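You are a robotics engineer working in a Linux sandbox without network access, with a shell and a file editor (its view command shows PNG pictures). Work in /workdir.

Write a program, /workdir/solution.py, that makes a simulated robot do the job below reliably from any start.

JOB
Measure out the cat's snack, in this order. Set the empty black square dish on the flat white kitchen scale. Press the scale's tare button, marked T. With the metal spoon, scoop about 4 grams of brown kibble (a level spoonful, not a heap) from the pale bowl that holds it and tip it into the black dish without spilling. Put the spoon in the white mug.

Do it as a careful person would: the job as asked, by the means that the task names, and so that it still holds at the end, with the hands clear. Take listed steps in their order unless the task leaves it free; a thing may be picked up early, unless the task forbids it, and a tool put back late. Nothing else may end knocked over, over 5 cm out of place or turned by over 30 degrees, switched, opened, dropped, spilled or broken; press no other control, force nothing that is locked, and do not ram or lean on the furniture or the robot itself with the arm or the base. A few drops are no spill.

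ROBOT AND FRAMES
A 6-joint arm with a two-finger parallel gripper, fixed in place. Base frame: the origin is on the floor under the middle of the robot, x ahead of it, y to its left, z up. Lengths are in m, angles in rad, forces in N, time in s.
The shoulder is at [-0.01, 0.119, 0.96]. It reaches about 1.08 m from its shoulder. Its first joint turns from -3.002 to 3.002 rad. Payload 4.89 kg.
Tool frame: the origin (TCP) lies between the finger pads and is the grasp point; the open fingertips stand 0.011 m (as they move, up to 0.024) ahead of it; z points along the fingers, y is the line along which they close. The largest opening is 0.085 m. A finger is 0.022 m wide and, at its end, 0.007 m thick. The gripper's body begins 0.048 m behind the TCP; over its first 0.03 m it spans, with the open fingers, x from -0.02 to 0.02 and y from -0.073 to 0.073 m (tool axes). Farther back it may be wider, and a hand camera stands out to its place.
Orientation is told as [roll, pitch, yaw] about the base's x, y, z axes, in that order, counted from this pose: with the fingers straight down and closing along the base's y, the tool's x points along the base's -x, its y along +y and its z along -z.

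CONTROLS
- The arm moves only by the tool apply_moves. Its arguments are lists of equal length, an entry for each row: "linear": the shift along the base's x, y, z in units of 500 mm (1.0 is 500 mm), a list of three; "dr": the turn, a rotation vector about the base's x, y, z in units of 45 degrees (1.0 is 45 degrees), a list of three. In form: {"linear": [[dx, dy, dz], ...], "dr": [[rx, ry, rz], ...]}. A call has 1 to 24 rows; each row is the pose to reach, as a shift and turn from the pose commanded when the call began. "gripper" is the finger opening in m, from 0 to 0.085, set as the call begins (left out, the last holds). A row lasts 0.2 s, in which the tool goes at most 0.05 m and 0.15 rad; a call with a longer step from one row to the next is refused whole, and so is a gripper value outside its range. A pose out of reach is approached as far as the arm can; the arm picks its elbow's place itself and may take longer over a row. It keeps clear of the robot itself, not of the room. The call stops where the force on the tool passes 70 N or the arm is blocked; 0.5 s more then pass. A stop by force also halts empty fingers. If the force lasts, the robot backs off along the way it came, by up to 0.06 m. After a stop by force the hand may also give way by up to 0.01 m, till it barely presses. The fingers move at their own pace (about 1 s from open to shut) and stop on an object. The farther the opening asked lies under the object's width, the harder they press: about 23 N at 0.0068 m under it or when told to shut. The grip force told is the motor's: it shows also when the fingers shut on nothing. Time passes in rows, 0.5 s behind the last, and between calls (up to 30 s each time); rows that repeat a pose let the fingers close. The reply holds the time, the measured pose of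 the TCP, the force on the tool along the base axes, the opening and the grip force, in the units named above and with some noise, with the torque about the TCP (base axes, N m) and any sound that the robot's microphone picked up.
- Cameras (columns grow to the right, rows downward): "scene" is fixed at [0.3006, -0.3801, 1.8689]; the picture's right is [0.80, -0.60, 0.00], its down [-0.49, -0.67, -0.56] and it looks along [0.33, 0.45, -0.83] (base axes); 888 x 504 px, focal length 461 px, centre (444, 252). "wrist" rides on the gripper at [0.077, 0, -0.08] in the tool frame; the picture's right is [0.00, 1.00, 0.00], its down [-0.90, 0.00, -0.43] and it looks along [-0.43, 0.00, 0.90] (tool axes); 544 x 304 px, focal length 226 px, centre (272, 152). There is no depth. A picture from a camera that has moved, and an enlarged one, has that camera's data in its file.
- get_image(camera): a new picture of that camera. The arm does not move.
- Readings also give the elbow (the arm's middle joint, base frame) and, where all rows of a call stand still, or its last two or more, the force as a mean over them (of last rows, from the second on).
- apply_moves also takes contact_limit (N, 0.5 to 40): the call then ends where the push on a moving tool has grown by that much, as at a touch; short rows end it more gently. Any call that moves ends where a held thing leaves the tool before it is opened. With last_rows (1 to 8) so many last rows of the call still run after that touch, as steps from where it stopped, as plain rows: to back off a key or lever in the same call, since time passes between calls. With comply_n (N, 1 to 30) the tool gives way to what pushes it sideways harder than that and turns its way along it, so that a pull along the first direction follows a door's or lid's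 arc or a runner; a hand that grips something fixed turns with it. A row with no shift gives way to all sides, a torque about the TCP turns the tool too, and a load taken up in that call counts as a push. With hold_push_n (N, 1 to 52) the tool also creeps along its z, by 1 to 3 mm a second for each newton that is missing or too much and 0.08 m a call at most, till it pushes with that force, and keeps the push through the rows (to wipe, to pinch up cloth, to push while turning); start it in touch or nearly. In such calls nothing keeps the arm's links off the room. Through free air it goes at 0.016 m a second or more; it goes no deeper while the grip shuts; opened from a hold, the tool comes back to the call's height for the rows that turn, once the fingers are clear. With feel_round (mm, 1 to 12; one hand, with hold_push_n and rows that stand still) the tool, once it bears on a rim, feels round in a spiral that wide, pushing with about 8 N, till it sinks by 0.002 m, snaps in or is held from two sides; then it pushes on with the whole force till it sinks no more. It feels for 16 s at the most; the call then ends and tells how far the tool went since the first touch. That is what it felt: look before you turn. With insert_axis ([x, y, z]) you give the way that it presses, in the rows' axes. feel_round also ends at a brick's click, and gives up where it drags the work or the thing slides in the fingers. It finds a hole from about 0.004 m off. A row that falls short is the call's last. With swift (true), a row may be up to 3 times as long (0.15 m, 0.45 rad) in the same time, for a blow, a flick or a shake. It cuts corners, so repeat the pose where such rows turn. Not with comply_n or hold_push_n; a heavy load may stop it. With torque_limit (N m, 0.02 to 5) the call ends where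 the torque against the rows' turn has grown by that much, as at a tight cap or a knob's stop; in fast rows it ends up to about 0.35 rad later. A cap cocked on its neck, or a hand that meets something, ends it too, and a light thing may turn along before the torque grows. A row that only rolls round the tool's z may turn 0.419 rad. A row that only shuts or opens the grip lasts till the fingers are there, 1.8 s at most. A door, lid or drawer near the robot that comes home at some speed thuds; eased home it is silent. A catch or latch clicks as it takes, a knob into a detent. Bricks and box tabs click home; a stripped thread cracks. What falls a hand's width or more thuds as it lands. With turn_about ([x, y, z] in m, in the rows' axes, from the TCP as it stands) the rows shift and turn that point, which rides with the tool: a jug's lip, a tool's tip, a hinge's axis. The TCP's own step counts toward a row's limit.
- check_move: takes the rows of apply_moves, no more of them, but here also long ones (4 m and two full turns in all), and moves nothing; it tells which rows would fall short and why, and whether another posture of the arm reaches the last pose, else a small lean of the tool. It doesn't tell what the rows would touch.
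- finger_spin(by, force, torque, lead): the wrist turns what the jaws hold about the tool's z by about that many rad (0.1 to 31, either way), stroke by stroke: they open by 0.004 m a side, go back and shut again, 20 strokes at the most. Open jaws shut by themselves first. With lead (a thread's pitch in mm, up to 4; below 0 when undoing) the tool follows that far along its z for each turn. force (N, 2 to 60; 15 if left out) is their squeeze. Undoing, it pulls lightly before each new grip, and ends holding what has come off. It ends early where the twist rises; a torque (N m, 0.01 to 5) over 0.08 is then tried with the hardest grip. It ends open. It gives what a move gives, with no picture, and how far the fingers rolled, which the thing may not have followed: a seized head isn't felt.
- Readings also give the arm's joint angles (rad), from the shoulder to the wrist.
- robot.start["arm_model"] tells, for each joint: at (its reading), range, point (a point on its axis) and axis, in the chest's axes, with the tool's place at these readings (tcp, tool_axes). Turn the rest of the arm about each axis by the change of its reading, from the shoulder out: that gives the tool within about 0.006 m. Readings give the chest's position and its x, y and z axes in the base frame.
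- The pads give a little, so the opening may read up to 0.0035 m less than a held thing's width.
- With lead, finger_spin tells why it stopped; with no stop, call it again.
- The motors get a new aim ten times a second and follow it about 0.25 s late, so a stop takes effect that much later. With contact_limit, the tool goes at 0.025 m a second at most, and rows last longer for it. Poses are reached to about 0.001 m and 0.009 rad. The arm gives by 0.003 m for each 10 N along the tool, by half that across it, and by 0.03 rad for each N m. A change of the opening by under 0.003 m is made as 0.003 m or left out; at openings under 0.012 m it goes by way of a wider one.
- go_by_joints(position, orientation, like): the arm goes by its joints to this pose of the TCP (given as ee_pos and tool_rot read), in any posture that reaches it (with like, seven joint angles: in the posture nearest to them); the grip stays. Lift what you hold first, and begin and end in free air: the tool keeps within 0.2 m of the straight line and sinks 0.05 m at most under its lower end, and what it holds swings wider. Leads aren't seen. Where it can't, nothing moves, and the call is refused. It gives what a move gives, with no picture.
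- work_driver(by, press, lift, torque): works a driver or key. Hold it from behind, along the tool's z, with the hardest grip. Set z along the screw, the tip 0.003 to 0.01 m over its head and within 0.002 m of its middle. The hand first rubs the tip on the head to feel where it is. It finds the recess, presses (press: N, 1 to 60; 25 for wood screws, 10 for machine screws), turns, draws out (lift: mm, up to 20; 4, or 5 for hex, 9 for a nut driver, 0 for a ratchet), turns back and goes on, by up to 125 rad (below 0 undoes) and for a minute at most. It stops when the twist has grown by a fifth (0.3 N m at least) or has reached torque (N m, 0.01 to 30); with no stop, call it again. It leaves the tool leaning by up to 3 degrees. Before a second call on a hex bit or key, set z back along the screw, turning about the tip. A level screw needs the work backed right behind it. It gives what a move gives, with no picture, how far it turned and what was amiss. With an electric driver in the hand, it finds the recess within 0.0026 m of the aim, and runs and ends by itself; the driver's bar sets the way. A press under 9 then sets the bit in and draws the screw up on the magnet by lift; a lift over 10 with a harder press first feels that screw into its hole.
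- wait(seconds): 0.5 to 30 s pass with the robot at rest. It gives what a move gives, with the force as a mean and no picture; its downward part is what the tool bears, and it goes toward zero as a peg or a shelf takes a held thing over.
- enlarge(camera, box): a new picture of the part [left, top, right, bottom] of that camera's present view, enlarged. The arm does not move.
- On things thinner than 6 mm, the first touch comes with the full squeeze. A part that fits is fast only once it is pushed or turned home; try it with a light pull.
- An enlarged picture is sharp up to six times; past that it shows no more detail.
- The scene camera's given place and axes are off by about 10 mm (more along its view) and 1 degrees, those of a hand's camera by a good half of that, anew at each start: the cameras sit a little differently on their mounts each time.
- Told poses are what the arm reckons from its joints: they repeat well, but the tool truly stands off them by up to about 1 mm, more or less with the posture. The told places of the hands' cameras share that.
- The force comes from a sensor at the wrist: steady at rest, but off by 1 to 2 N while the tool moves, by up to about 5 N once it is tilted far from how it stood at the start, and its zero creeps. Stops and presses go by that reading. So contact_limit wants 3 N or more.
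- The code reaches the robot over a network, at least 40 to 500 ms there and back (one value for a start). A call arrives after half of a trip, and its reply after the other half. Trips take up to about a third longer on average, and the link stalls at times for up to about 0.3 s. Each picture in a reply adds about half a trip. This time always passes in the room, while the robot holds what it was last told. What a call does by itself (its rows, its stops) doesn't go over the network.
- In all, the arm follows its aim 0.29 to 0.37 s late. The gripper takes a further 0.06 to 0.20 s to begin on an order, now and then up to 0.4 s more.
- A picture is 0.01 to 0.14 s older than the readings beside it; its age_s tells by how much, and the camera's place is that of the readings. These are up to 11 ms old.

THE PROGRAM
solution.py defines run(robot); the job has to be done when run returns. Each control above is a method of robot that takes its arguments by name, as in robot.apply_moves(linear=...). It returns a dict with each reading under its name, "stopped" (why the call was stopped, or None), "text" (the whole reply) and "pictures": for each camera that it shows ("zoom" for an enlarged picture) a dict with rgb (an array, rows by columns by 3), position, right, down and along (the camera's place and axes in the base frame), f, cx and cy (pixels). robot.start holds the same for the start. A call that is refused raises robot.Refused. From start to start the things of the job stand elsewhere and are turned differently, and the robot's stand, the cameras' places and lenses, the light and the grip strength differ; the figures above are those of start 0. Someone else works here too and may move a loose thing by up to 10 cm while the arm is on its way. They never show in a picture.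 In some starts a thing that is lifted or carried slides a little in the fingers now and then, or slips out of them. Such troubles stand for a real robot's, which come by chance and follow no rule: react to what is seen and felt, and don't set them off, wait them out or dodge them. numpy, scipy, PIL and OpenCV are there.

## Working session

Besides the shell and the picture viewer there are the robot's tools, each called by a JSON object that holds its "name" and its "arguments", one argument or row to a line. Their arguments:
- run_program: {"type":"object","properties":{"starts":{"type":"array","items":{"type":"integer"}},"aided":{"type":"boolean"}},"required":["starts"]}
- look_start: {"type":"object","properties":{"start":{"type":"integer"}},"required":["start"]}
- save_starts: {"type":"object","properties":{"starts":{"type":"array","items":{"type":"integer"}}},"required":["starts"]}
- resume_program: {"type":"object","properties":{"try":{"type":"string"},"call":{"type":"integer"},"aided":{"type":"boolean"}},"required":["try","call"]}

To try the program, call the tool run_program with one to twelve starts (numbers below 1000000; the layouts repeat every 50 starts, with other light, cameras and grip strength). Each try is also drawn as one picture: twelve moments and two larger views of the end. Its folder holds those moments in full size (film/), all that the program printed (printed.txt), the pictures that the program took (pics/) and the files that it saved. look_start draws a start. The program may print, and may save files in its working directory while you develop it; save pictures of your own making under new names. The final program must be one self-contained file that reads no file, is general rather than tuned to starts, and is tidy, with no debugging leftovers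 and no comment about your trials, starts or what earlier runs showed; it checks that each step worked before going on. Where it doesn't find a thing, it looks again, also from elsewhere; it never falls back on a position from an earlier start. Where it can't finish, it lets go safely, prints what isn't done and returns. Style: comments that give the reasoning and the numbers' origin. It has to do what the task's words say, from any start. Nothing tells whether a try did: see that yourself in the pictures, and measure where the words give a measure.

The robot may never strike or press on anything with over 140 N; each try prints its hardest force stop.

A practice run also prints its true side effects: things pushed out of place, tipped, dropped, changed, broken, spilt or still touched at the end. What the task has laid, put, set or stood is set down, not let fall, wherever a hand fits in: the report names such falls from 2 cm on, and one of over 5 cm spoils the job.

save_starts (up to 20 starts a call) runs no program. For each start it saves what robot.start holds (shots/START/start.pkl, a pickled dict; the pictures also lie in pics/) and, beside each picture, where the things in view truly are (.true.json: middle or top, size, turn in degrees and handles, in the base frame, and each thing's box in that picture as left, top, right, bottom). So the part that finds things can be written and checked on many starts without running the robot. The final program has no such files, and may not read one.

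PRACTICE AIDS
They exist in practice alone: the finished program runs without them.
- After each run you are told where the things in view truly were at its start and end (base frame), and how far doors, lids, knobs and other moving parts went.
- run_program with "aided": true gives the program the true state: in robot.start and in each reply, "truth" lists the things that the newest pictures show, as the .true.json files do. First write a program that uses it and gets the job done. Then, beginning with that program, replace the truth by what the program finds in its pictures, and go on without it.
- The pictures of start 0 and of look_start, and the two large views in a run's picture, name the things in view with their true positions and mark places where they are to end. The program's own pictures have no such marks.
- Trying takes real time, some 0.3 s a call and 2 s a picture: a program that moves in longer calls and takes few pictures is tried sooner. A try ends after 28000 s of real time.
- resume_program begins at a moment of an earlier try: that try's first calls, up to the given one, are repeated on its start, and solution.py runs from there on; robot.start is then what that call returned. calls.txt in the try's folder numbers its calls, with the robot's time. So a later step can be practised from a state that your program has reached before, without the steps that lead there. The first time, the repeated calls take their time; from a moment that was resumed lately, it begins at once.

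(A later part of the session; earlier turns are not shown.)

View /workdir/view/a.png

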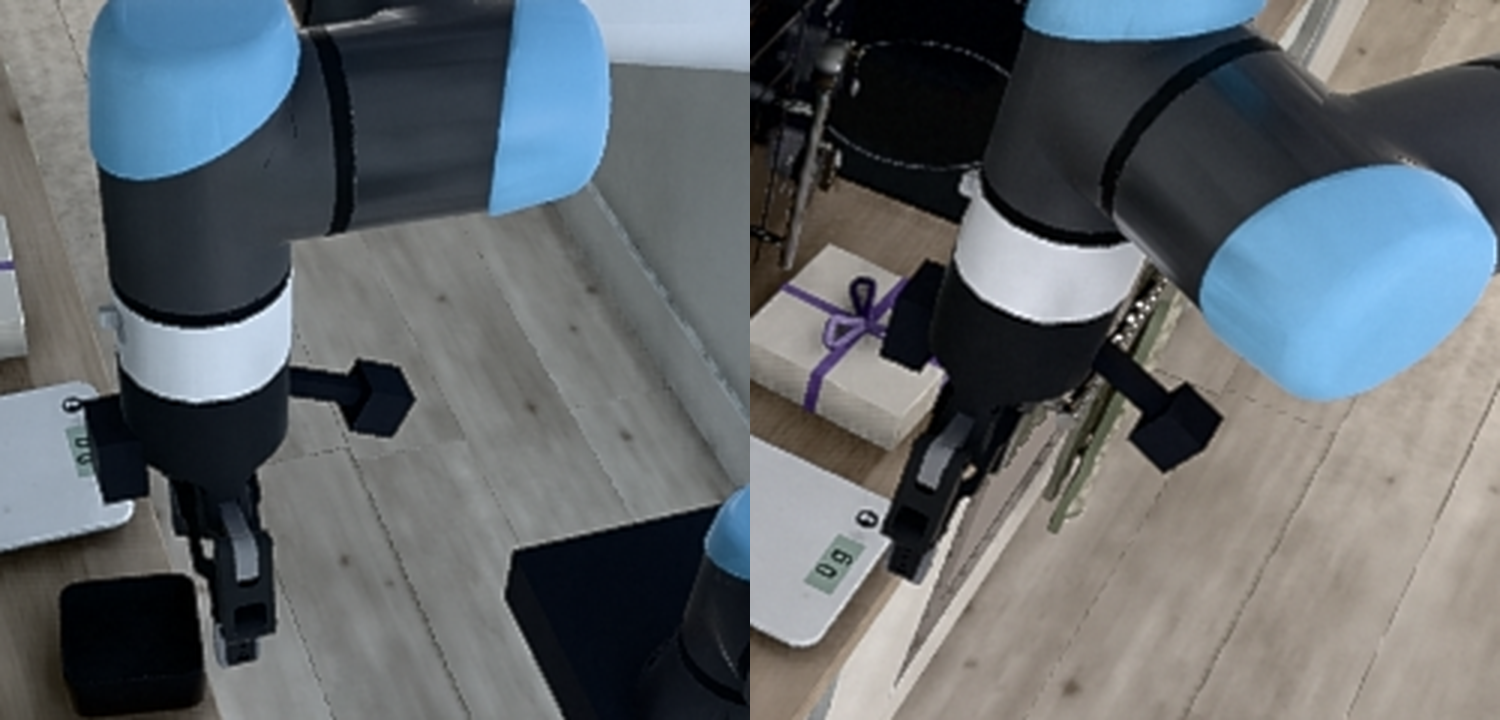

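```bash
cd /workdir && cat > dev/lib0.py <<'E'
import numpy as np, pickle, time
from scipy.spatial.transform import Rotation as Rot
R0=np.diag([-1.,1.,-1.])
def rpy(r,p,y): return Rot.from_euler('xyz',[r,p,y]).as_matrix()@R0
class Arm:
    def __init__(s,robot):
        s.r=robot; s.note(robot.start)
    def note(s,o):
        if 'ee_pos' in o:
            s.o=o; s.p=np.array(o['ee_pos'],float); s.R=rpy(*o['tool_rot'])
        return o
    def path(s,poses,v=0.04,w=0.12,hold=0,**kw):
        rows=[];p,R=s.p,s.R
        for q,Q in poses:
            q=np.array(q,float); Q=R if Q is None else Q
            rv=Rot.from_matrix(Q@R.T).as_rotvec()
            n=max(1,int(np.ceil(max(np.linalg.norm(q-p)/v,np.linalg.norm(rv)/w))))
            for i in range(1,n+1): rows.append((p+(q-p)*i/n,Rot.from_rotvec(rv*i/n).as_matrix()@R))
            p,R=q,Q
        rows+=[rows[-1]]*hold
        p,R=s.p,s.R
        while rows:
            c,rows=rows[:24],rows[24:]
            o=s.note(s.r.apply_moves(linear=[((q-p)/.5).tolist() for q,_ in c],dr=[(Rot.from_matrix(Q@R.T).as_rotvec()/(np.pi/4)).tolist() for _,Q in c],**kw))
            if o['stopped']: print('STOP',o['stopped']); break
            p,R=c[-1]
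        return o
    def go(s,p,R=None,**kw): return s.path([(p,R)],**kw)
def truth(o,name):
    t=o['truth']
    if isinstance(t,dict): t=t.get('things',t)
    for x in t:
        if x['name']==name: return x
E
cat dev/lib0.py > solution.py; cat >> solution.py <<'E'
def run(robot):
    a=Arm(robot); print(robot.start['truth'])
    T={n:truth(robot.start,n) for n in ['feeder dish','kitchen scale pan','dessert spoon','cat bowl','mug']}
    for y in (0.35,0.05,-0.25):
        o=a.go([0.58,y,1.17],rpy(0,0,0)); print(o['text'],o.keys(),o['pictures'].keys())
        robot.get_image(camera='wrist')
    for n in ['kitchen scale pan','feeder dish','cat bowl','dessert spoon']:
        c=np.array(T[n].get('centre',T[n].get('top')))
        a.go([c[0]-(0.06 if 'scale' in n else -0.02),c[1],1.03],rpy(0,0,0))
        o=robot.enlarge(camera='wrist',box=[136,0,408,220]); print(o['text'],{k:(v.shape if k=='rgb' else v) for k,v in o['pictures']['zoom'].items()})
    a.go([0.70,0.28,1.12],rpy(0,-0.3,0))
    robot.get_image(camera='wrist')
E
```

```text
(no output)
```

{"name": "run_program", "arguments": {
  "starts": [0],
  "aided": true
}}

```text
start 0: the program ran to its end; ended at 19 s after 16 calls; force stops 0; side effects: none; picture: runs/003_start0/film.png
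truly, at the start (base frame, m): feeder dish middle [0.628, -0.141, 0.932], turned 79.0 degrees; kitchen scale pan top [0.668, -0.31, 0.928], turned -90.0 degrees; kitchen scale tare button middle [0.564, -0.365, 0.929], slid to -0.0 (shut 0.0, open 0.002); dessert spoon middle [0.64, 0.38, 0.914], turned -133.0 degrees; cat bowl middle [0.625, 0.143, 0.932], turned -2.0 degrees; mug middle [0.816, 0.274, 0.96], turned -120.0 degrees
truly, at the end (base frame, m): feeder dish middle [0.628, -0.141, 0.932], turned 79.0 degrees; kitchen scale pan top [0.668, -0.31, 0.928], turned -90.0 degrees; kitchen scale tare button middle [0.564, -0.365, 0.929], slid to -0.0 (shut 0.0, open 0.002); dessert spoon middle [0.64, 0.38, 0.914], turned -133.0 degrees; cat bowl middle [0.625, 0.143, 0.932], turned -2.0 degrees; mug middle [0.816, 0.274, 0.96], turned -120.0 degrees; kettle lid middle [0.868, 0.118, 1.125], turned to -0.0 degrees (shut 0.0, open 82.0); small tray middle [0.835, 0.31, 0.916], turned -85.0 degrees; kettle middle [0.852, 0.141, 1.024], turned 125.0 degrees; kettle switch middle [0.918, 0.216, 0.948], turned to 0.0 degrees (shut 0.0, open 14.0); kettle base middle [0.87, 0.115, 0.921], turned 125.0 degrees; kitchen roll middle [1.025, 0.385, 1.025], turned -90.0 degrees; dish brush middle [0.86, 0.61, 0.928], turned -20.0 degrees; washing machine soap drawer middle [0.649, 0.061, 0.758], slid to 0.0 (shut 0.0, open 0.2); frother lid middle [0.785, -0.15, 1.098], turned -110.0 degrees; frothing jug middle [0.793, -0.128, 1.022], turned -110.0 degrees
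truly, parts that move: kitchen scale tare button slides from 0 (shut) to 2 (open) mm: -0 at the start, -0 to -0 on the way, -0 at the end; kettle lid turns from 0 (shut) to 82 (open) degrees: -0 at the start, -0 to -0 on the way, -0 at the end; kettle switch turns from 0 (shut) to 14 (open) degrees: 0 at the start, 0 to 0 on the way, 0 at the end; washing machine soap drawer slides from 0 (shut) to 200 (open) mm: 0 at the start, 0 to 0 on the way, 0 at the end; milk frother start button slides from 0 (shut) to 2 (open) mm: -0 at the start, -0 to -0 on the way, -0 at the end; microwave door turns from 0 (shut) to 100 (open) degrees: 0 at the start, 0 to 0 on the way, 0 at the end; microwave power dial turns from 0 (shut) to 180 (open) degrees: 180 at the start, 180 to 180 on the way, 180 at the end; microwave turntable turns from 0 (shut) to 90 (open) degrees: 0 at the start, 0 to 0 on the way, 0 at the end
0.02, 0.03]
opening: 0.0852
grip_force: 0.1
joint angles: [-0.166, 0.031, 0.0, 1.47, 1.499, 1.567, -0.164]
elbow: [0.074, 0.0052, 1.385]
joints allow a turn about the tool's z of: [3.142, -2.793]
chest position: [0.0, 0.0001, 0.9598]
chest axes: [[1.0, -0.0001, 0.0], [0.0001, 1.0, 0.0], [0.0, 0.0, 1.0]] dict_keys(['stopped', 'text', 't', 'ee_pos', 'tool_rot', 'contact_force', 'wrist_torque', 'opening', 'grip_force', 'joint angles', 'elbow', "joints allow a turn about the tool's z of", 'chest position', 'chest axes', 'truth', 'pictures']) dict_keys([])
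t: 7.1
ee_pos: [0.5802, -0.2502, 1.1703]
tool_rot: [-0.004, -0.003, 0.007]
contact_force: [0.5, 0.3, 0.2]
wrist_torque: [-0.05, 0.05, 0.01]
opening: 0.0852
grip_force: 0.1
joint angles: [-0.682, 0.164, 0.0, 1.323, 1.492, 1.573, -0.689]
elbow: [0.1179, -0.0391, 1.3791]
joints allow a turn about the tool's z of: [3.665, -2.269]
chest position: [0.0, 0.0001, 0.9598]
chest axes: [[1.0, -0.0001, 0.0], [0.0001, 1.0, 0.0], [0.0, 0.0, 1.0]] dict_keys(['stopped', 'text', 't', 'ee_pos', 'tool_rot', 'contact_force', 'wrist_torque', 'opening', 'grip_force', 'joint angles', 'elbow', "joints allow a turn about the tool's z of", 'chest position', 'chest axes', 'truth', 'pictures']) dict_keys([])
1.38 times; it has an f, cx and cy of its own {'position': array([ 0.5321, -0.3098,  1.11  ]), 'right': array([ 4.e-04,  1.e+00, -1.e-04]), 'down': array([ 9.042e-01, -3.000e-04,  4.270e-01]), 'along': array([ 4.270e-01, -3.000e-04, -9.042e-01]), 'f': 312.9, 'cx': 272.0, 'cy': 210.0, 'age_s': 0.048, 'rgb': (304, 544, 3)}
1.38 times; it has an f, cx and cy of its own {'position': array([ 0.5717, -0.1404,  1.11  ]), 'right': array([-0.    ,  1.    , -0.0018]), 'down': array([9.040e-01, 9.000e-04, 4.276e-01]), 'along': array([ 0.4276, -0.0016, -0.904 ]), 'f': 312.9, 'cx': 272.0, 'cy': 210.0, 'age_s': 0.048, 'rgb': (304, 544, 3)}
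1.38 times; it has an f, cx and cy of its own {'position': array([0.5685, 0.1429, 1.1098]), 'right': array([3.e-04, 1.e+00, 6.e-04]), 'down': array([ 9.018e-01, -6.000e-04,  4.323e-01]), 'along': array([ 4.323e-01,  4.000e-04, -9.018e-01]), 'f': 312.9, 'cx': 272.0, 'cy': 210.0, 'age_s': 0.04, 'rgb': (304, 544, 3)}
1.38 times; it has an f, cx and cy of its own {'position': array([0.5839, 0.3787, 1.11  ]), 'right': array([6.0e-04, 1.0e+00, 1.6e-03]), 'down': array([ 0.9018, -0.0013,  0.4322]), 'along': array([ 0.4322,  0.0012, -0.9018]), 'f': 312.9, 'cx': 272.0, 'cy': 210.0, 'age_s': 0.032, 'rgb': (304, 544, 3)}
```

```bash
cd /workdir && ls runs/003_start0 runs/003_start0/pics && cat runs/003_start0/calls.txt | cut -c1-150 && cat > dev/mont.py <<'E'
import sys
from PIL import Image
out,cols,scale=sys.argv[1],int(sys.argv[2]),float(sys.argv[3])
ims=[Image.open(f).convert('RGB') for f in sys.argv[4:]]
w=int(max(i.width for i in ims)*scale);h=int(max(i.height for i in ims)*scale)
W=Image.new('RGB',(w*cols,h*((len(ims)+cols-1)//cols)))
for k,i in enumerate(ims): W.paste(i.resize((int(i.width*scale),int(i.height*scale)),Image.LANCZOS),((k%cols)*w,(k//cols)*h))
W.save('/workdir/view/'+out+'.png')
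E
python3 dev/mont.py a 2 1.4 $(ls runs/003_start0/pics/*.png | grep -v 000_)
```

```text
runs/003_start0:
calls.txt
film
film.png
pics
printed.txt
solution.py

runs/003_start0/pics:
000_scene.json
000_scene.png
000_wrist.json
000_wrist.png
002_wrist.json
002_wrist.png
004_wrist.json
004_wrist.png
007_wrist.json
007_wrist.png
009_zoom.json
009_zoom.png
011_zoom.json
011_zoom.png
014_zoom.json
014_zoom.png
016_zoom.json
016_zoom.png
019_wrist.json
019_wrist.png
1 2.0 s apply_moves
2 2.1 s get_image
3 4.6 s apply_moves
4 4.7 s get_image
5 7.1 s apply_moves
6 7.2 s get_image
7 8.7 s apply_moves
8 8.8 s enlarge
9 10.7 s apply_moves
10 10.8 s enlarge
11 13.2 s apply_moves
12 13.3 s enlarge
13 16.1 s apply_moves
14 16.2 s enlarge
15 18.6 s apply_moves
16 18.6 s get_image
```

View /workdir/view/a.png

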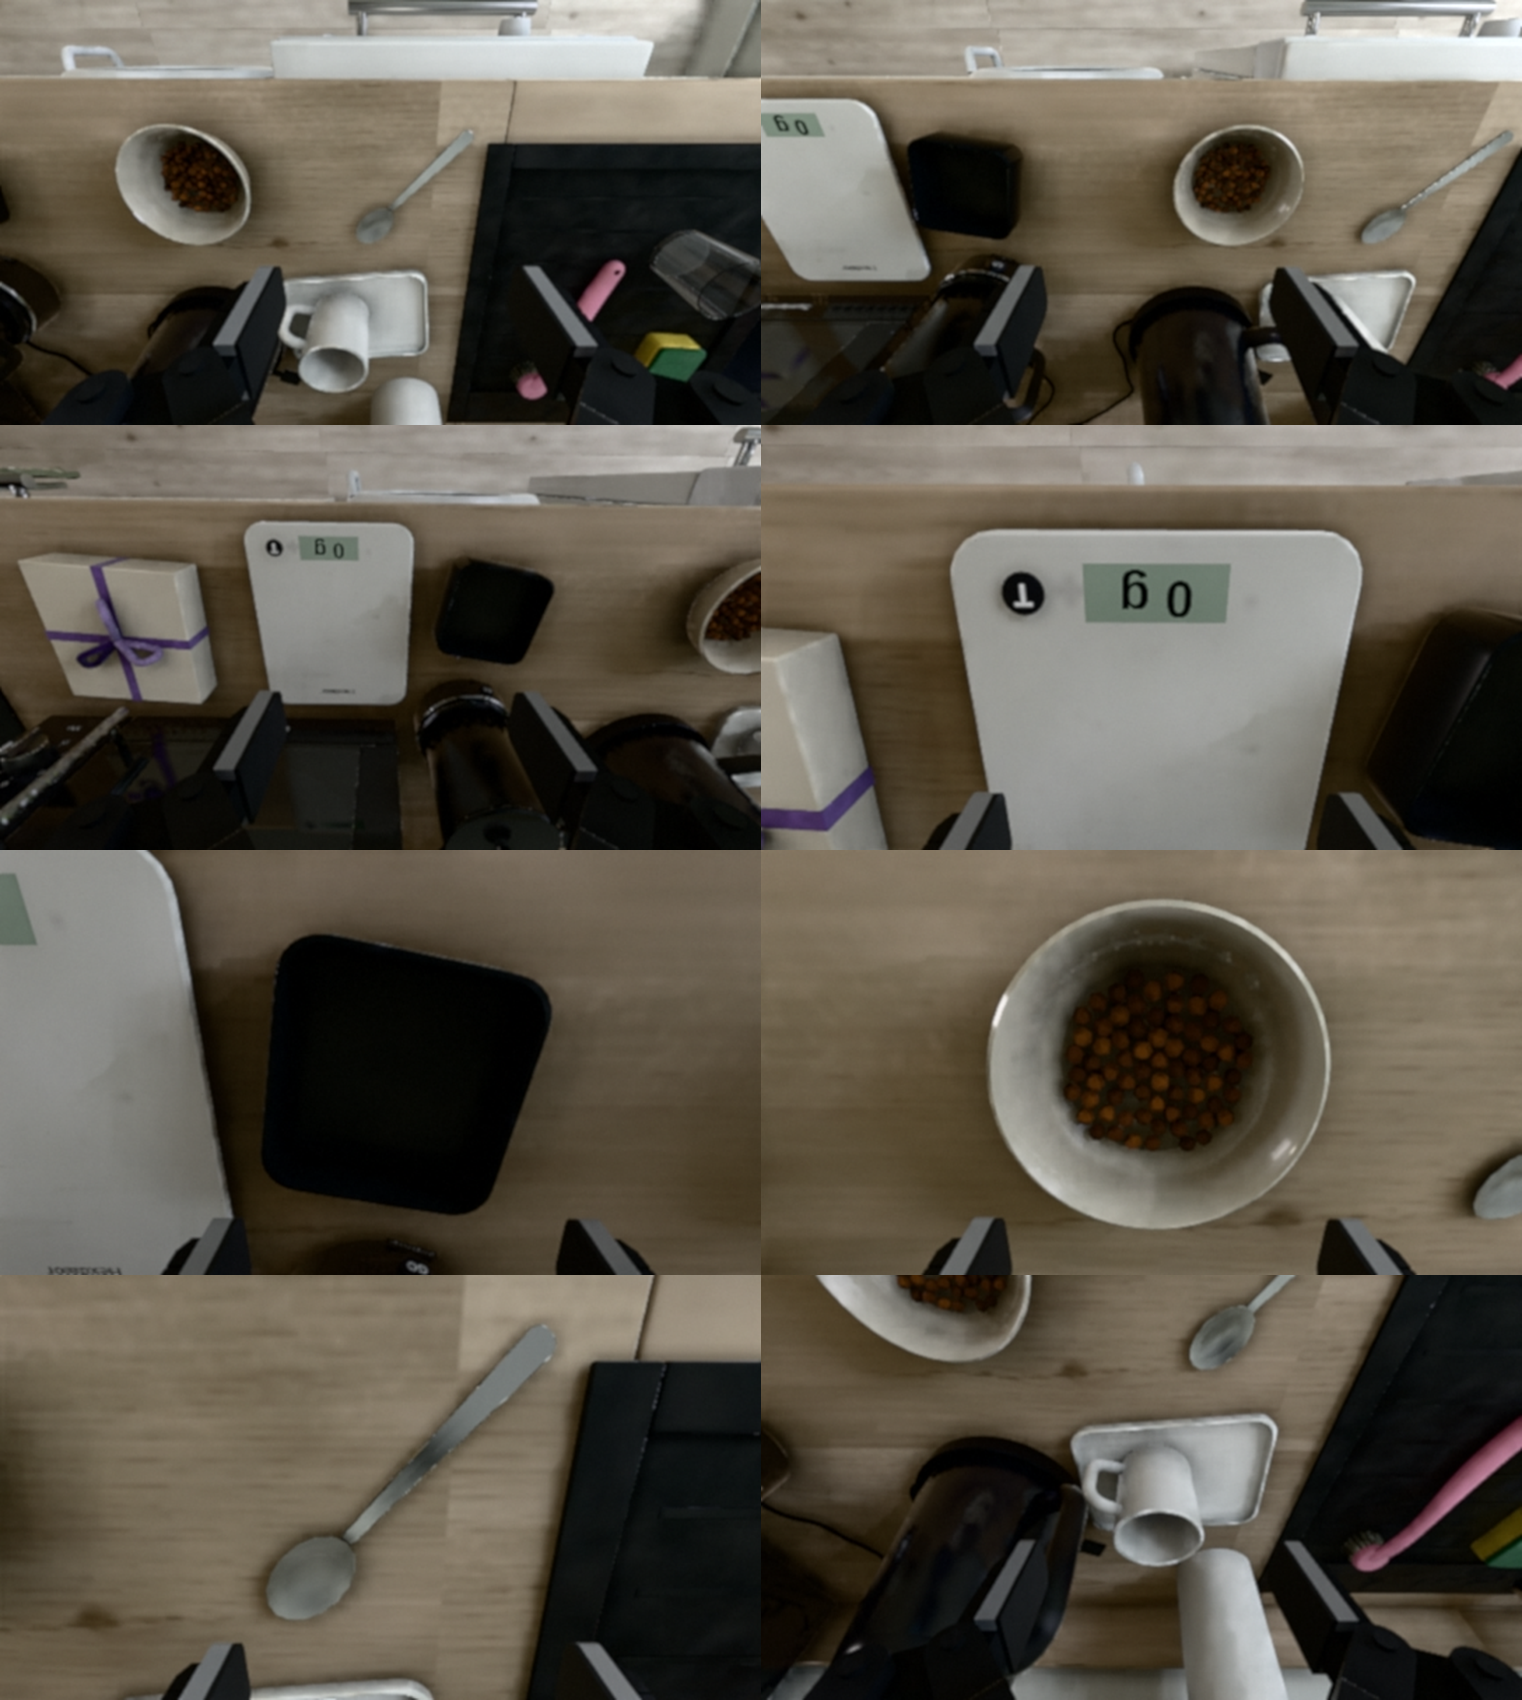

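```bash
cd /workdir && cat dev/lib0.py > solution.py; cat >> solution.py <<'E'
def proj(p,X):
    d=np.array(X)-p['position']; z=d@p['along']; return p['cx']+p['f']*(d@p['right'])/z,p['cy']+p['f']*(d@p['down'])/z,z
def camof(a):
    R=a.R; al=np.array([-0.4305,0,0.9026]); dn=np.array([-0.9026,0,-0.4305])
    return dict(position=a.p+R@[0.077,0,-0.08],right=R@[0,1,0],down=R@dn,along=R@al,f=226.5,cx=272,cy=152)
def zoom(a,X,half):
    u,v,z=proj(camof(a),X); w=226.5*half/z; h=w*304/544
    u=np.clip(u,w,544-w);v=np.clip(v,h,304-h)
    o=a.r.enlarge(camera='wrist',box=[int(u-w),int(v-h),int(u+w),int(v+h)]); return o['pictures']['zoom']
def run(robot):
    a=Arm(robot); print(robot.start['truth'])
    T={n:truth(robot.start,n) for n in ['feeder dish','kitchen scale pan','dessert spoon','cat bowl','mug']}
    R=rpy(0,-1.05,0)
    a.go([0.5,0.33,1.1],R)
    for n,h in [('dessert spoon',.1),('cat bowl',.08),('feeder dish',.08)]:
        c=np.array(T[n]['centre'])
        a.go([0.50,c[1],0.955],R); print(a.o['text'])
        zoom(a,c,h)
        if 'spoon' in n:
            zoom(a,c+[0,0.055,0],.045); zoom(a,c+[0,-0.045,0],.055)
    a.go([0.5,c[1],1.1],R)
    for n,h in [('cat bowl',.13),('feeder dish',.12),('dessert spoon',.11)]:
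        c=np.array(T[n]['centre'])
        a.go([c[0]+0.06,c[1],1.06],rpy(0,0.2,0)); zoom(a,c,h)
        if 'bowl' in n:
            zoom(a,c-[0,0,.02],.08)
            a.go([c[0]+0.0,c[1],1.06],rpy(0,0,0)); zoom(a,c-[0,0,.02],.08)
    robot.wait(seconds=1); print(a.note(robot.wait(seconds=1))['text'])
    for i in range(4): print(a.note(robot.wait(seconds=.5))['text'].split('\n')[3:6])
E
```

```text
(no output)
```

{"name": "run_program", "arguments": {
  "starts": [4],
  "aided": true
}}

```text
start 4: the program ran to its end; ended at 30 s after 25 calls; force stops 0; side effects: none; picture: runs/004_start4/film.png
truly, at the start (base frame, m): feeder dish middle [0.592, -0.066, 0.932], turned -162.0 degrees; kitchen scale pan top [0.668, -0.31, 0.928], turned -90.0 degrees; kitchen scale tare button middle [0.564, -0.365, 0.929], slid to -0.0 (shut 0.0, open 0.002); dessert spoon middle [0.603, 0.329, 0.914], turned 1.0 degrees; cat bowl middle [0.62, 0.122, 0.932], turned 19.0 degrees; mug middle [0.816, 0.274, 0.96], turned -120.0 degrees; frother lid middle [0.785, -0.15, 1.098], turned -110.0 degrees; frothing jug middle [0.793, -0.128, 1.022], turned -110.0 degrees; milk frother start button middle [0.727, -0.129, 0.941], slid to -0.0 (shut 0.0, open 0.002); kitchen scale middle [0.65, -0.31, 0.919], turned -90.0 degrees; milk frother middle [0.785, -0.15, 0.939], turned -110.0 degrees
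truly, at the end (base frame, m): feeder dish middle [0.592, -0.066, 0.932], turned -162.0 degrees; kitchen scale pan top [0.668, -0.31, 0.928], turned -90.0 degrees; kitchen scale tare button middle [0.564, -0.365, 0.929], slid to -0.0 (shut 0.0, open 0.002); dessert spoon middle [0.603, 0.329, 0.914], turned 1.0 degrees; cat bowl middle [0.62, 0.122, 0.932], turned 19.0 degrees; mug middle [0.816, 0.274, 0.96], turned -120.0 degrees; small tray middle [0.835, 0.31, 0.916], turned -85.0 degrees; kettle middle [0.852, 0.141, 1.024], turned 125.0 degrees; kettle lid middle [0.868, 0.118, 1.125], turned to -0.0 degrees (shut 0.0, open 82.0); kettle base middle [0.87, 0.115, 0.921], turned 125.0 degrees; kitchen roll middle [1.025, 0.385, 1.025], turned -90.0 degrees; dish brush middle [0.86, 0.61, 0.928], turned -20.0 degrees; dishwasher program dial middle [0.468, 0.522, 0.767], turned to 0.0 degrees (shut 0.0, open 240.0); washing machine soap drawer middle [0.649, 0.061, 0.758], slid to 0.0 (shut 0.0, open 0.2)
truly, parts that move: kitchen scale tare button slides from 0 (shut) to 2 (open) mm: -0 at the start, -0 to -0 on the way, -0 at the end; milk frother start button slides from 0 (shut) to 2 (open) mm: -0 at the start, -0 to -0 on the way, -0 at the end; dishwasher program dial turns from 0 (shut) to 240 (open) degrees: 0 at the start, 0 to 0 on the way, 0 at the end; kettle lid turns from 0 (shut) to 82 (open) degrees: -0 at the start, -0 to -0 on the way, -0 at the end; washing machine soap drawer slides from 0 (shut) to 200 (open) mm: 0 at the start, 0 to 0 on the way, 0 at the end; kettle switch turns from 0 (shut) to 14 (open) degrees: 0 at the start, 0 to 0 on the way, 0 at the end; washing machine program dial turns from 0 (shut) to 315 (open) degrees: 0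 at the start, 0 to 0 on the way, 0 at the end
': 'kitchen scale', 'centre': [0.65, -0.31, 0.919], 'size': [0.17, 0.22, 0.018], 'yaw': -90.0, 'tilt': 0, 'foot_top_z': [0.91, 0.928]}, {'name': 'milk frother', 'centre': [0.785, -0.15, 0.939], 'size': [0.122, 0.122, 0.058], 'yaw': -110.0, 'tilt': 0, 'foot_top_z': [0.91, 0.968]}]
t: 4.9
ee_pos: [0.5011, 0.3289, 0.9549]
tool_rot: [-0.005, -1.056, 0.011]
contact_force: [-1.1, -0.8, 0.5]
wrist_torque: [0.06, -0.07, 0.07]
opening: 0.0853
grip_force: 0.0
joint angles: [0.618, 0.398, 0.0, 2.334, 3.697, 2.096, 0.332]
elbow: [0.19, 0.1011, 1.3521]
joints allow a turn about the tool's z of: [2.618, -3.316]
chest position: [0.0, 0.0, 0.96]
chest axes: [[1.0, 0.0, 0.0], [0.0, 1.0, 0.0], [0.0, 0.0, 1.0]]
t: 7.8
ee_pos: [0.4995, 0.1227, 0.9551]
tool_rot: [-0.012, -1.046, 0.012]
contact_force: [-0.5, -0.9, 0.6]
wrist_torque: [0.06, 0.0, 0.05]
opening: 0.0853
grip_force: 0.1
joint angles: [-0.047, 0.229, 0.0, 2.714, 3.988, 1.531, -0.03]
elbow: [0.157, 0.002, 1.3739]
joints allow a turn about the tool's z of: [2.967, -2.967]
chest position: [0.0, 0.0, 0.96]
chest axes: [[1.0, 0.0, 0.0], [0.0, 1.0, 0.0], [0.0, 0.0, 1.0]]
t: 9.6
ee_pos: [0.4996, 0.0483, 0.9547]
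tool_rot: [0.007, -1.049, -0.007]
contact_force: [-0.9, -0.6, 0.4]
wrist_torque: [0.04, -0.06, 0.01]
opening: 0.0853
grip_force: 0.1
joint angles: [-0.403, 0.183, 0.0, 2.8, 3.993, 1.222, -0.206]
elbow: [0.1339, -0.024, 1.378]
out of reach, approached as far as the arm can: row 3 (row 3: the arm would meet the robot's body; short by 0.039 m and 0.0 rad)
joints allow a turn about the tool's z of: [3.142, -2.793]
chest position: [0.0, 0.0, 0.96]
chest axes: [[1.0, -0.0001, 0.0], [0.0001, 1.0, 0.0], [0.0, 0.0, 1.0]]
t: 25.1
ee_pos: [0.663, 0.3297, 1.0604]
tool_rot: [0.0, 0.204, 0.003]
contact_force: [0.3, 0.5, -1.3]
mean force: [0.13, 0.49, -1.09]
wrist_torque: [-0.05, 0.06, 0.03]
opening: 0.0853
grip_force: 0.1
joint angles: [0.284, 0.567, 0.0, 1.007, 1.377, 1.515, 0.274]
elbow: [0.277, 0.0709, 1.3179]
chest position: [0.0, 0.0, 0.96]
chest axes: [[1.0, 0.0, 0.0], [0.0, 1.0, 0.0], [0.0, 0.0, 1.0]]
['contact_force: [-0.2, 0.4, -1.2]', 'mean force: [0.13, 0.47, -1.1]', 'wrist_torque: [-0.04, 0.0, 0.02]']
['contact_force: [0.3, 0.4, -1.1]', 'mean force: [0.16, 0.5, -1.07]', 'wrist_torque: [-0.03, 0.07, 0.02]']
['contact_force: [0.0, 0.3, -1.1]', 'mean force: [0.12, 0.47, -1.08]', 'wrist_torque: [-0.03, 0.04, 0.02]']
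['contact_force: [0.2, 0.6, -1.2]', 'mean force: [0.15, 0.48, -1.09]', 'wrist_torque: [-0.07, 0.05, 0.03]']
```

```bash
cd /workdir; R=$(ls -d runs/* | tail -1); python3 dev/mont.py a 3 1.15 $(ls $R/pics/*.png | grep -v 000_)
```

```text
(no output)
```

View /workdir/view/a.png

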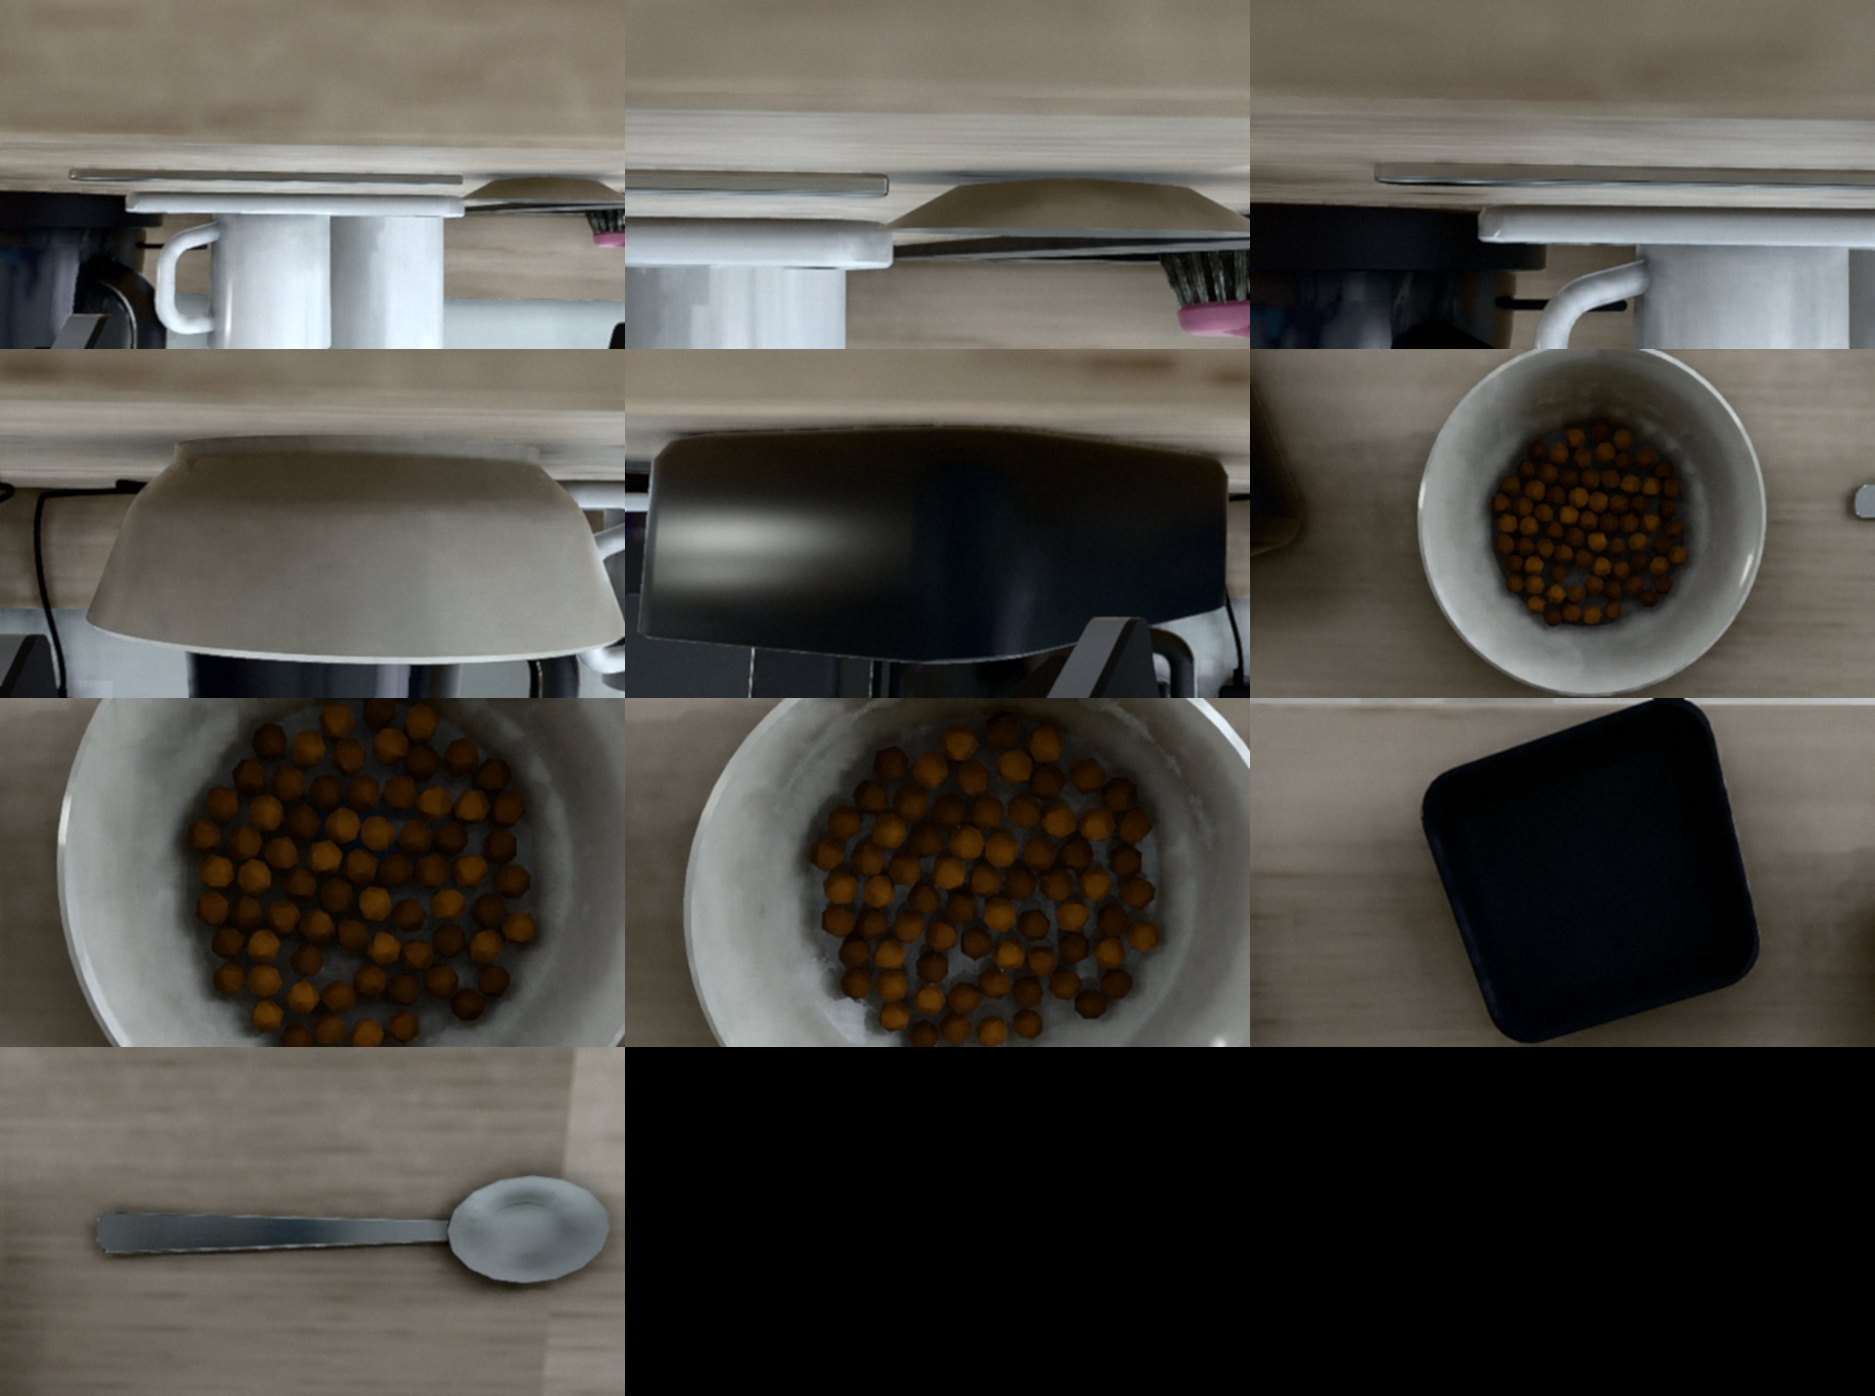

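```bash
cd /workdir && cat >> dev/lib0.py <<'E'
Z=np.array([0,0,1.])
def proj(p,X):
    d=np.array(X)-p['position']; z=d@p['along']; return p['cx']+p['f']*(d@p['right'])/z,p['cy']+p['f']*(d@p['down'])/z,z
def camof(a):
    R=a.R; al=np.array([-0.4305,0,0.9026]); dn=np.array([-0.9026,0,-0.4305])
    return dict(position=a.p+R@[0.077,0,-0.08],right=R@[0,1,0],down=R@dn,along=R@al,f=226.5,cx=272,cy=152)
def zoom(a,X,half):
    u,v,z=proj(camof(a),X); w=226.5*half/z; h=w*304/544
    u=np.clip(u,w,544-w);v=np.clip(v,h,304-h)
    o=a.r.enlarge(camera='wrist',box=[int(u-w),int(v-h),int(u+w),int(v+h)]); return o['pictures']['zoom']
def szoom(a,X,half):
    p=a.r.start['pictures']['scene'] if 'scene' in a.r.start.get('pictures',{}) else a.r.get_image(camera='scene')['pictures']['scene']
    u,v,z=proj(p,X); w=p['f']*half/z; h=w*504/888
    u=np.clip(u,w,888-w);v=np.clip(v,h,504-h)
    o=a.r.enlarge(camera='scene',box=[int(u-w),int(v-h),int(u+w),int(v+h)]); return o['pictures']['zoom']
def hd(h): return np.array([np.cos(h),np.sin(h),0])
def toolR(h,t):
    d=hd(h); x=np.cos(t)*d-np.sin(t)*Z; z=-np.cos(t)*Z-np.sin(t)*d
    return np.column_stack([x,np.cross(z,x),z])
D=np.radians
def mforce(a): return np.array(a.note(a.r.wait(seconds=.5))['mean force'])
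def turn_via(a,p,h0,h1,t):
    hs=np.linspace(h0,h1,6)[1:]; p0=a.p
    a.path([(p0+(np.array(p)-p0)*(i+1)/5,toolR(h,t)) for i,h in enumerate(hs)])
def grab(a,sp,A,L):
    h=D(sp['yaw']+90)%(2*np.pi); d=hd(h); c=np.array(sp['centre']); g=c+d*(0.0895-L); g[2]=0.91
    R=toolR(h,-A); corner=np.array([-0.011*np.sign(A),0,0.024]); gp=np.array([-0.006*np.sign(A),0,0.024])
    p=g-R@gp; p[2]=0.91-(R@corner)[2]
    a.go([a.p[0],a.p[1],1.15]); a.go([p[0],p[1],1.1],gripper=0.03)
    turn_via(a,p+0.03*Z,np.pi,h,-A)
    a.go(p+0.006*Z)
    o=a.go(p-0.006*Z,v=0.002,contact_limit=3); print('touch',a.p-p,o['contact_force'])
    print(mforce(a))
    o=a.go(a.p,gripper=0.0,hold=5); print(o['opening'],o['grip_force'],o['contact_force'],a.p-p)
    tip=c+d*0.0895; tip[2]=0.918
    tt=a.R.T@(tip-a.p)
    a.go(a.p+0.02*Z,v=0.005); a.go(a.p+0.07*Z); print(a.o['opening'],mforce(a),tt)
    return h,tt
E
cat dev/lib0.py > solution.py; cat >> solution.py <<'E'
def run(robot):
    a=Arm(robot)
    T={n:truth(robot.start,n) for n in ['dessert spoon','cat bowl']}
    A=D(15)
    h,tt=grab(a,T['dessert spoon'],A,0.095)
    robot.get_image(camera='wrist')
    C=np.array(T['cat bowl']['centre']); H=D(270); d=hd(H)
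    def pose(r,z,th):
        R=toolR(H,D(th)-A); t=C+d*r; t[2]=0.91+z; return t-R@tt,R
    turn_via(a,pose(0,0.09,0)[0],h,H,-A)
    robot.get_image(camera='wrist')
    a.go(*pose(0,0.06,50))
    for r,z0 in [(-0.01,0.014),(0.02,0.014),(0.035,0.016),(0.042,0.02),(0.047,0.024),(0.052,0.03),(0.056,0.042)]:
        a.go(*pose(r,z0+0.004,50),v=0.01); f0=mforce(a); out=[]
        for z in np.arange(z0,0.0,-0.001):
            a.go(*pose(r,z,50)); f=mforce(a)-f0; tip=a.p+a.R@tt
            out.append(f'{(tip[2]-.91)*1000:.1f}:{f[2]:.2f},{-f@d:.2f}')
            if np.linalg.norm(f)>0.7: break
        print(r,out[-6:])
        if r<0: robot.get_image(camera='wrist'); szoom(a,C,0.15)
        a.go(*pose(r,0.045,50),v=0.01)
    robot.get_image(camera='wrist'); print(a.o['truth'])
E
```

```text
(no output)
```

{"name": "run_program", "arguments": {
  "starts": [4],
  "aided": true
}}

```text
start 4: the program ran to its end; ended at 146 s after 113 calls; force stops 0; side effects: spoon is still touched; picture: runs/005_start4/film.png
truly, at the start (base frame, m): feeder dish middle [0.592, -0.066, 0.932], turned -162.0 degrees; kitchen scale pan top [0.668, -0.31, 0.928], turned -90.0 degrees; kitchen scale tare button middle [0.564, -0.365, 0.929], slid to -0.0 (shut 0.0, open 0.002); dessert spoon middle [0.603, 0.329, 0.914], turned 1.0 degrees; cat bowl middle [0.62, 0.122, 0.932], turned 19.0 degrees; mug middle [0.816, 0.274, 0.96], turned -120.0 degrees; frother lid middle [0.785, -0.15, 1.098], turned -110.0 degrees; frothing jug middle [0.793, -0.128, 1.022], turned -110.0 degrees; milk frother start button middle [0.727, -0.129, 0.941], slid to -0.0 (shut 0.0, open 0.002); kitchen scale middle [0.65, -0.31, 0.919], turned -90.0 degrees; milk frother middle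 [0.785, -0.15, 0.939], turned -110.0 degrees
truly, at the end (base frame, m): feeder dish middle [0.592, -0.066, 0.932], turned -162.0 degrees; dessert spoon middle [0.62, 0.125, 1.02], turned -180.0 degrees; cat bowl middle [0.62, 0.122, 0.932], turned 19.0 degrees; mug middle [0.816, 0.274, 0.96], turned -120.0 degrees; kettle middle [0.852, 0.141, 1.024], turned 125.0 degrees; kettle lid middle [0.868, 0.118, 1.125], turned to -0.0 degrees (shut 0.0, open 82.0); kettle base middle [0.87, 0.115, 0.921], turned 125.0 degrees; washing machine soap drawer middle [0.649, 0.061, 0.758], slid to 0.0 (shut 0.0, open 0.2); frothing jug middle [0.793, -0.128, 1.022], turned -110.0 degrees; frother lid middle [0.785, -0.15, 1.098], turned -110.0 degrees; small tray middle [0.835, 0.31, 0.916], turned -85.0 degrees; milk frother middle [0.785, -0.15, 0.939], turned -110.0 degrees; kettle switch middle [0.918, 0.216, 0.948], turned to 0.0 degrees (shut 0.0, open 14.0); kitchen scale middle [0.65, -0.31, 0.919], turned -90.0 degrees
truly, parts that move: kitchen scale tare button slides from 0 (shut) to 2 (open) mm: -0 at the start, -0 to -0 on the way, -0 at the end; milk frother start button slides from 0 (shut) to 2 (open) mm: -0 at the start, -0 to -0 on the way, -0 at the end; washing machine program dial turns from 0 (shut) to 315 (open) degrees: 0 at the start, 0 to 0 on the way, 0 at the end; kettle lid turns from 0 (shut) to 82 (open) degrees: -0 at the start, -0 to -0 on the way, -0 at the end; kettle switch turns from 0 (shut) to 14 (open) degrees: 0 at the start, 0 to 0 on the way, 0 at the end; dishwasher program dial turns from 0 (shut) to 240 (open) degrees: 0 at the start, 0 to 0 on the way, 0 at the end; washing machine soap drawer slides from 0 (shut) to 200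 (open) mm: 0 at the start, 0 to 0 on the way, 0 at the end
scale pan', 'top': [0.668, -0.31, 0.928], 'size': [0.146, 0.14], 'yaw': -90.0}, {'name': 'kitchen scale tare button', 'centre': [0.564, -0.365, 0.929], 'handles': [[0.564, -0.365, 0.931]], 'moves': 'slides', 'axis': [0.0, 0.0, -1.0], 'now': -0.0, 'shut_open': [0.0, 0.002]}, {'name': 'dessert spoon', 'centre': [0.62, 0.125, 1.02], 'size': [0.034, 0.179, 0.008], 'yaw': -180.0, 'tilt': 50, 'foot_top_z': [0.949, 1.091]}, {'name': 'cat bowl', 'centre': [0.62, 0.122, 0.932], 'size': [0.132, 0.129, 0.043], 'yaw': 19.0, 'tilt': 0, 'foot_top_z': [0.91, 0.953]}, {'name': 'mug', 'centre': [0.816, 0.274, 0.96], 'size': [0.117, 0.078, 0.092], 'yaw': -120.0, 'tilt': 0, 'foot_top_z': [0.914, 1.006], 'handles': [[0.79, 0.229, 0.966]]}, {'name': 'kettle', 'centre': [0.852, 0.141, 1.024], 'size': [0.219, 0.156, 0.196], 'yaw': 125.0, 'tilt': 0, 'foot_top_z': [0.926, 1.122], 'handles': [[0.799, 0.218, 1.039]]}, {'name': 'kettle lid', 'centre': [0.868, 0.118, 1.125], 'handles': [[0.878, 0.105, 1.148]], 'moves': 'turns', 'axis': [-0.82, -0.57, 0.0], 'pivot': [0.835, 0.165, 1.125], 'now': -0.0, 'shut_open': [0.0, 82.0]}, {'name': 'kettle base', 'centre': [0.87, 0.115, 0.921], 'size': [0.179, 0.179, 0.023], 'yaw': 125.0, 'tilt': 0, 'foot_top_z': [0.91, 0.933]}, {'name': 'milk frother start button', 'centre': [0.727, -0.129, 0.941], 'handles': [[0.725, -0.128, 0.941]], 'moves': 'slides', 'axis': [0.94, -0.34, 0.0], 'now': -0.0, 'shut_open': [0.0, 0.002]}, {'name': 'washing machine soap drawer', 'centre': [0.649, 0.061, 0.758], 'handles': [[0.544, 0.065, 0.739]], 'moves': 'slides', 'axis': [-1.0, 0.0, 0.0], 'now': 0.0, 'shut_open': [0.0, 0.2]}, {'name': 'frothing jug', 'centre': [0.793, -0.128, 1.022], 'size': [0.147, 0.1, 0.125], 'yaw':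 -110.0, 'tilt': 0, 'foot_top_z': [0.96, 1.085], 'handles': [[0.815, -0.068, 1.03]]}, {'name': 'frother lid', 'centre': [0.785, -0.15, 1.098], 'size': [0.102, 0.102, 0.026], 'yaw': -110.0, 'tilt': 0, 'foot_top_z': [1.085, 1.111], 'handles': [[0.785, -0.15, 1.107]]}, {'name': 'small tray', 'centre': [0.835, 0.31, 0.916], 'size': [0.2, 0.15, 0.012], 'yaw': -85.0, 'tilt': 0, 'foot_top_z': [0.91, 0.922]}, {'name': 'milk frother', 'centre': [0.785, -0.15, 0.939], 'size': [0.122, 0.122, 0.058], 'yaw': -110.0, 'tilt': 0, 'foot_top_z': [0.91, 0.968]}, {'name': 'kettle switch', 'centre': [0.918, 0.216, 0.948], 'handles': [[0.92, 0.22, 0.952]], 'moves': 'turns', 'axis': [-0.91, 0.42, 0.0], 'pivot': [0.901, 0.18, 0.948], 'now': 0.0, 'shut_open': [0.0, 14.0]}]
```

```bash
cd /workdir; R=$(ls -d runs/* | tail -1); cut -c1-250 $R/printed.txt; python3 dev/mont.py a 3 0.7 $(ls $R/pics/*.png | grep -v 000_)
```

```text
STOP stopped in row 6: the force on the tool changed by as much as was asked; the commanded pose now lies on the row's line, as far along as the tool got
touch [ 5.96749781e-04 -8.47989263e-05 -3.29229327e-04] [0.3, -0.4, -0.1]
[ 0.41 -0.29 -0.41]
0.01 34.5 [0.5, -0.2, 1.6] [ 0.00019675 -0.0002848   0.00037077]
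0.01 [ 0.51 -0.07 -1.03] [8.75872457e-02 4.27216042e-05 4.27361758e-02]
-0.01 ['13.8:-0.03,-0.19', '13.3:-0.16,-0.21', '12.3:0.13,-0.20', '10.4:0.43,-0.62']
0.02 ['13.8:0.26,-0.23', '13.5:-0.08,-0.22', '11.3:0.17,-0.44', '10.7:0.67,-0.69']
0.035 ['14.6:0.29,-0.62', '12.4:0.63,-0.13', '12.3:0.59,-0.15', '10.3:0.14,-0.43', '10.4:0.18,0.09', '8.6:1.36,-0.47']
0.042 ['20.5:-0.49,-0.64']
0.047 ['18.2:-0.28,-0.07', '18.0:0.09,0.22', '17.2:0.06,-0.09', '15.7:-0.01,-0.00', '15.0:0.11,-0.23', '14.0:2.03,0.94']
0.052 ['27.1:0.09,-0.08', '27.3:0.24,-0.11', '25.6:-0.09,-0.29', '24.8:-0.07,-0.50', '23.8:-0.28,-0.04', '23.5:-0.26,-0.43']
0.056 ['41.9:0.86,-0.51']
[{'name': 'feeder dish', 'centre': [0.592, -0.066, 0.932], 'size': [0.1, 0.102, 0.044], 'yaw': -162.0, 'tilt': 0, 'foot_top_z': [0.91, 0.954]}, {'name': 'kitchen scale pan', 'top': [0.668, -0.31, 0.928], 'size': [0.146, 0.14], 'yaw': -90.0}, {'name':
```

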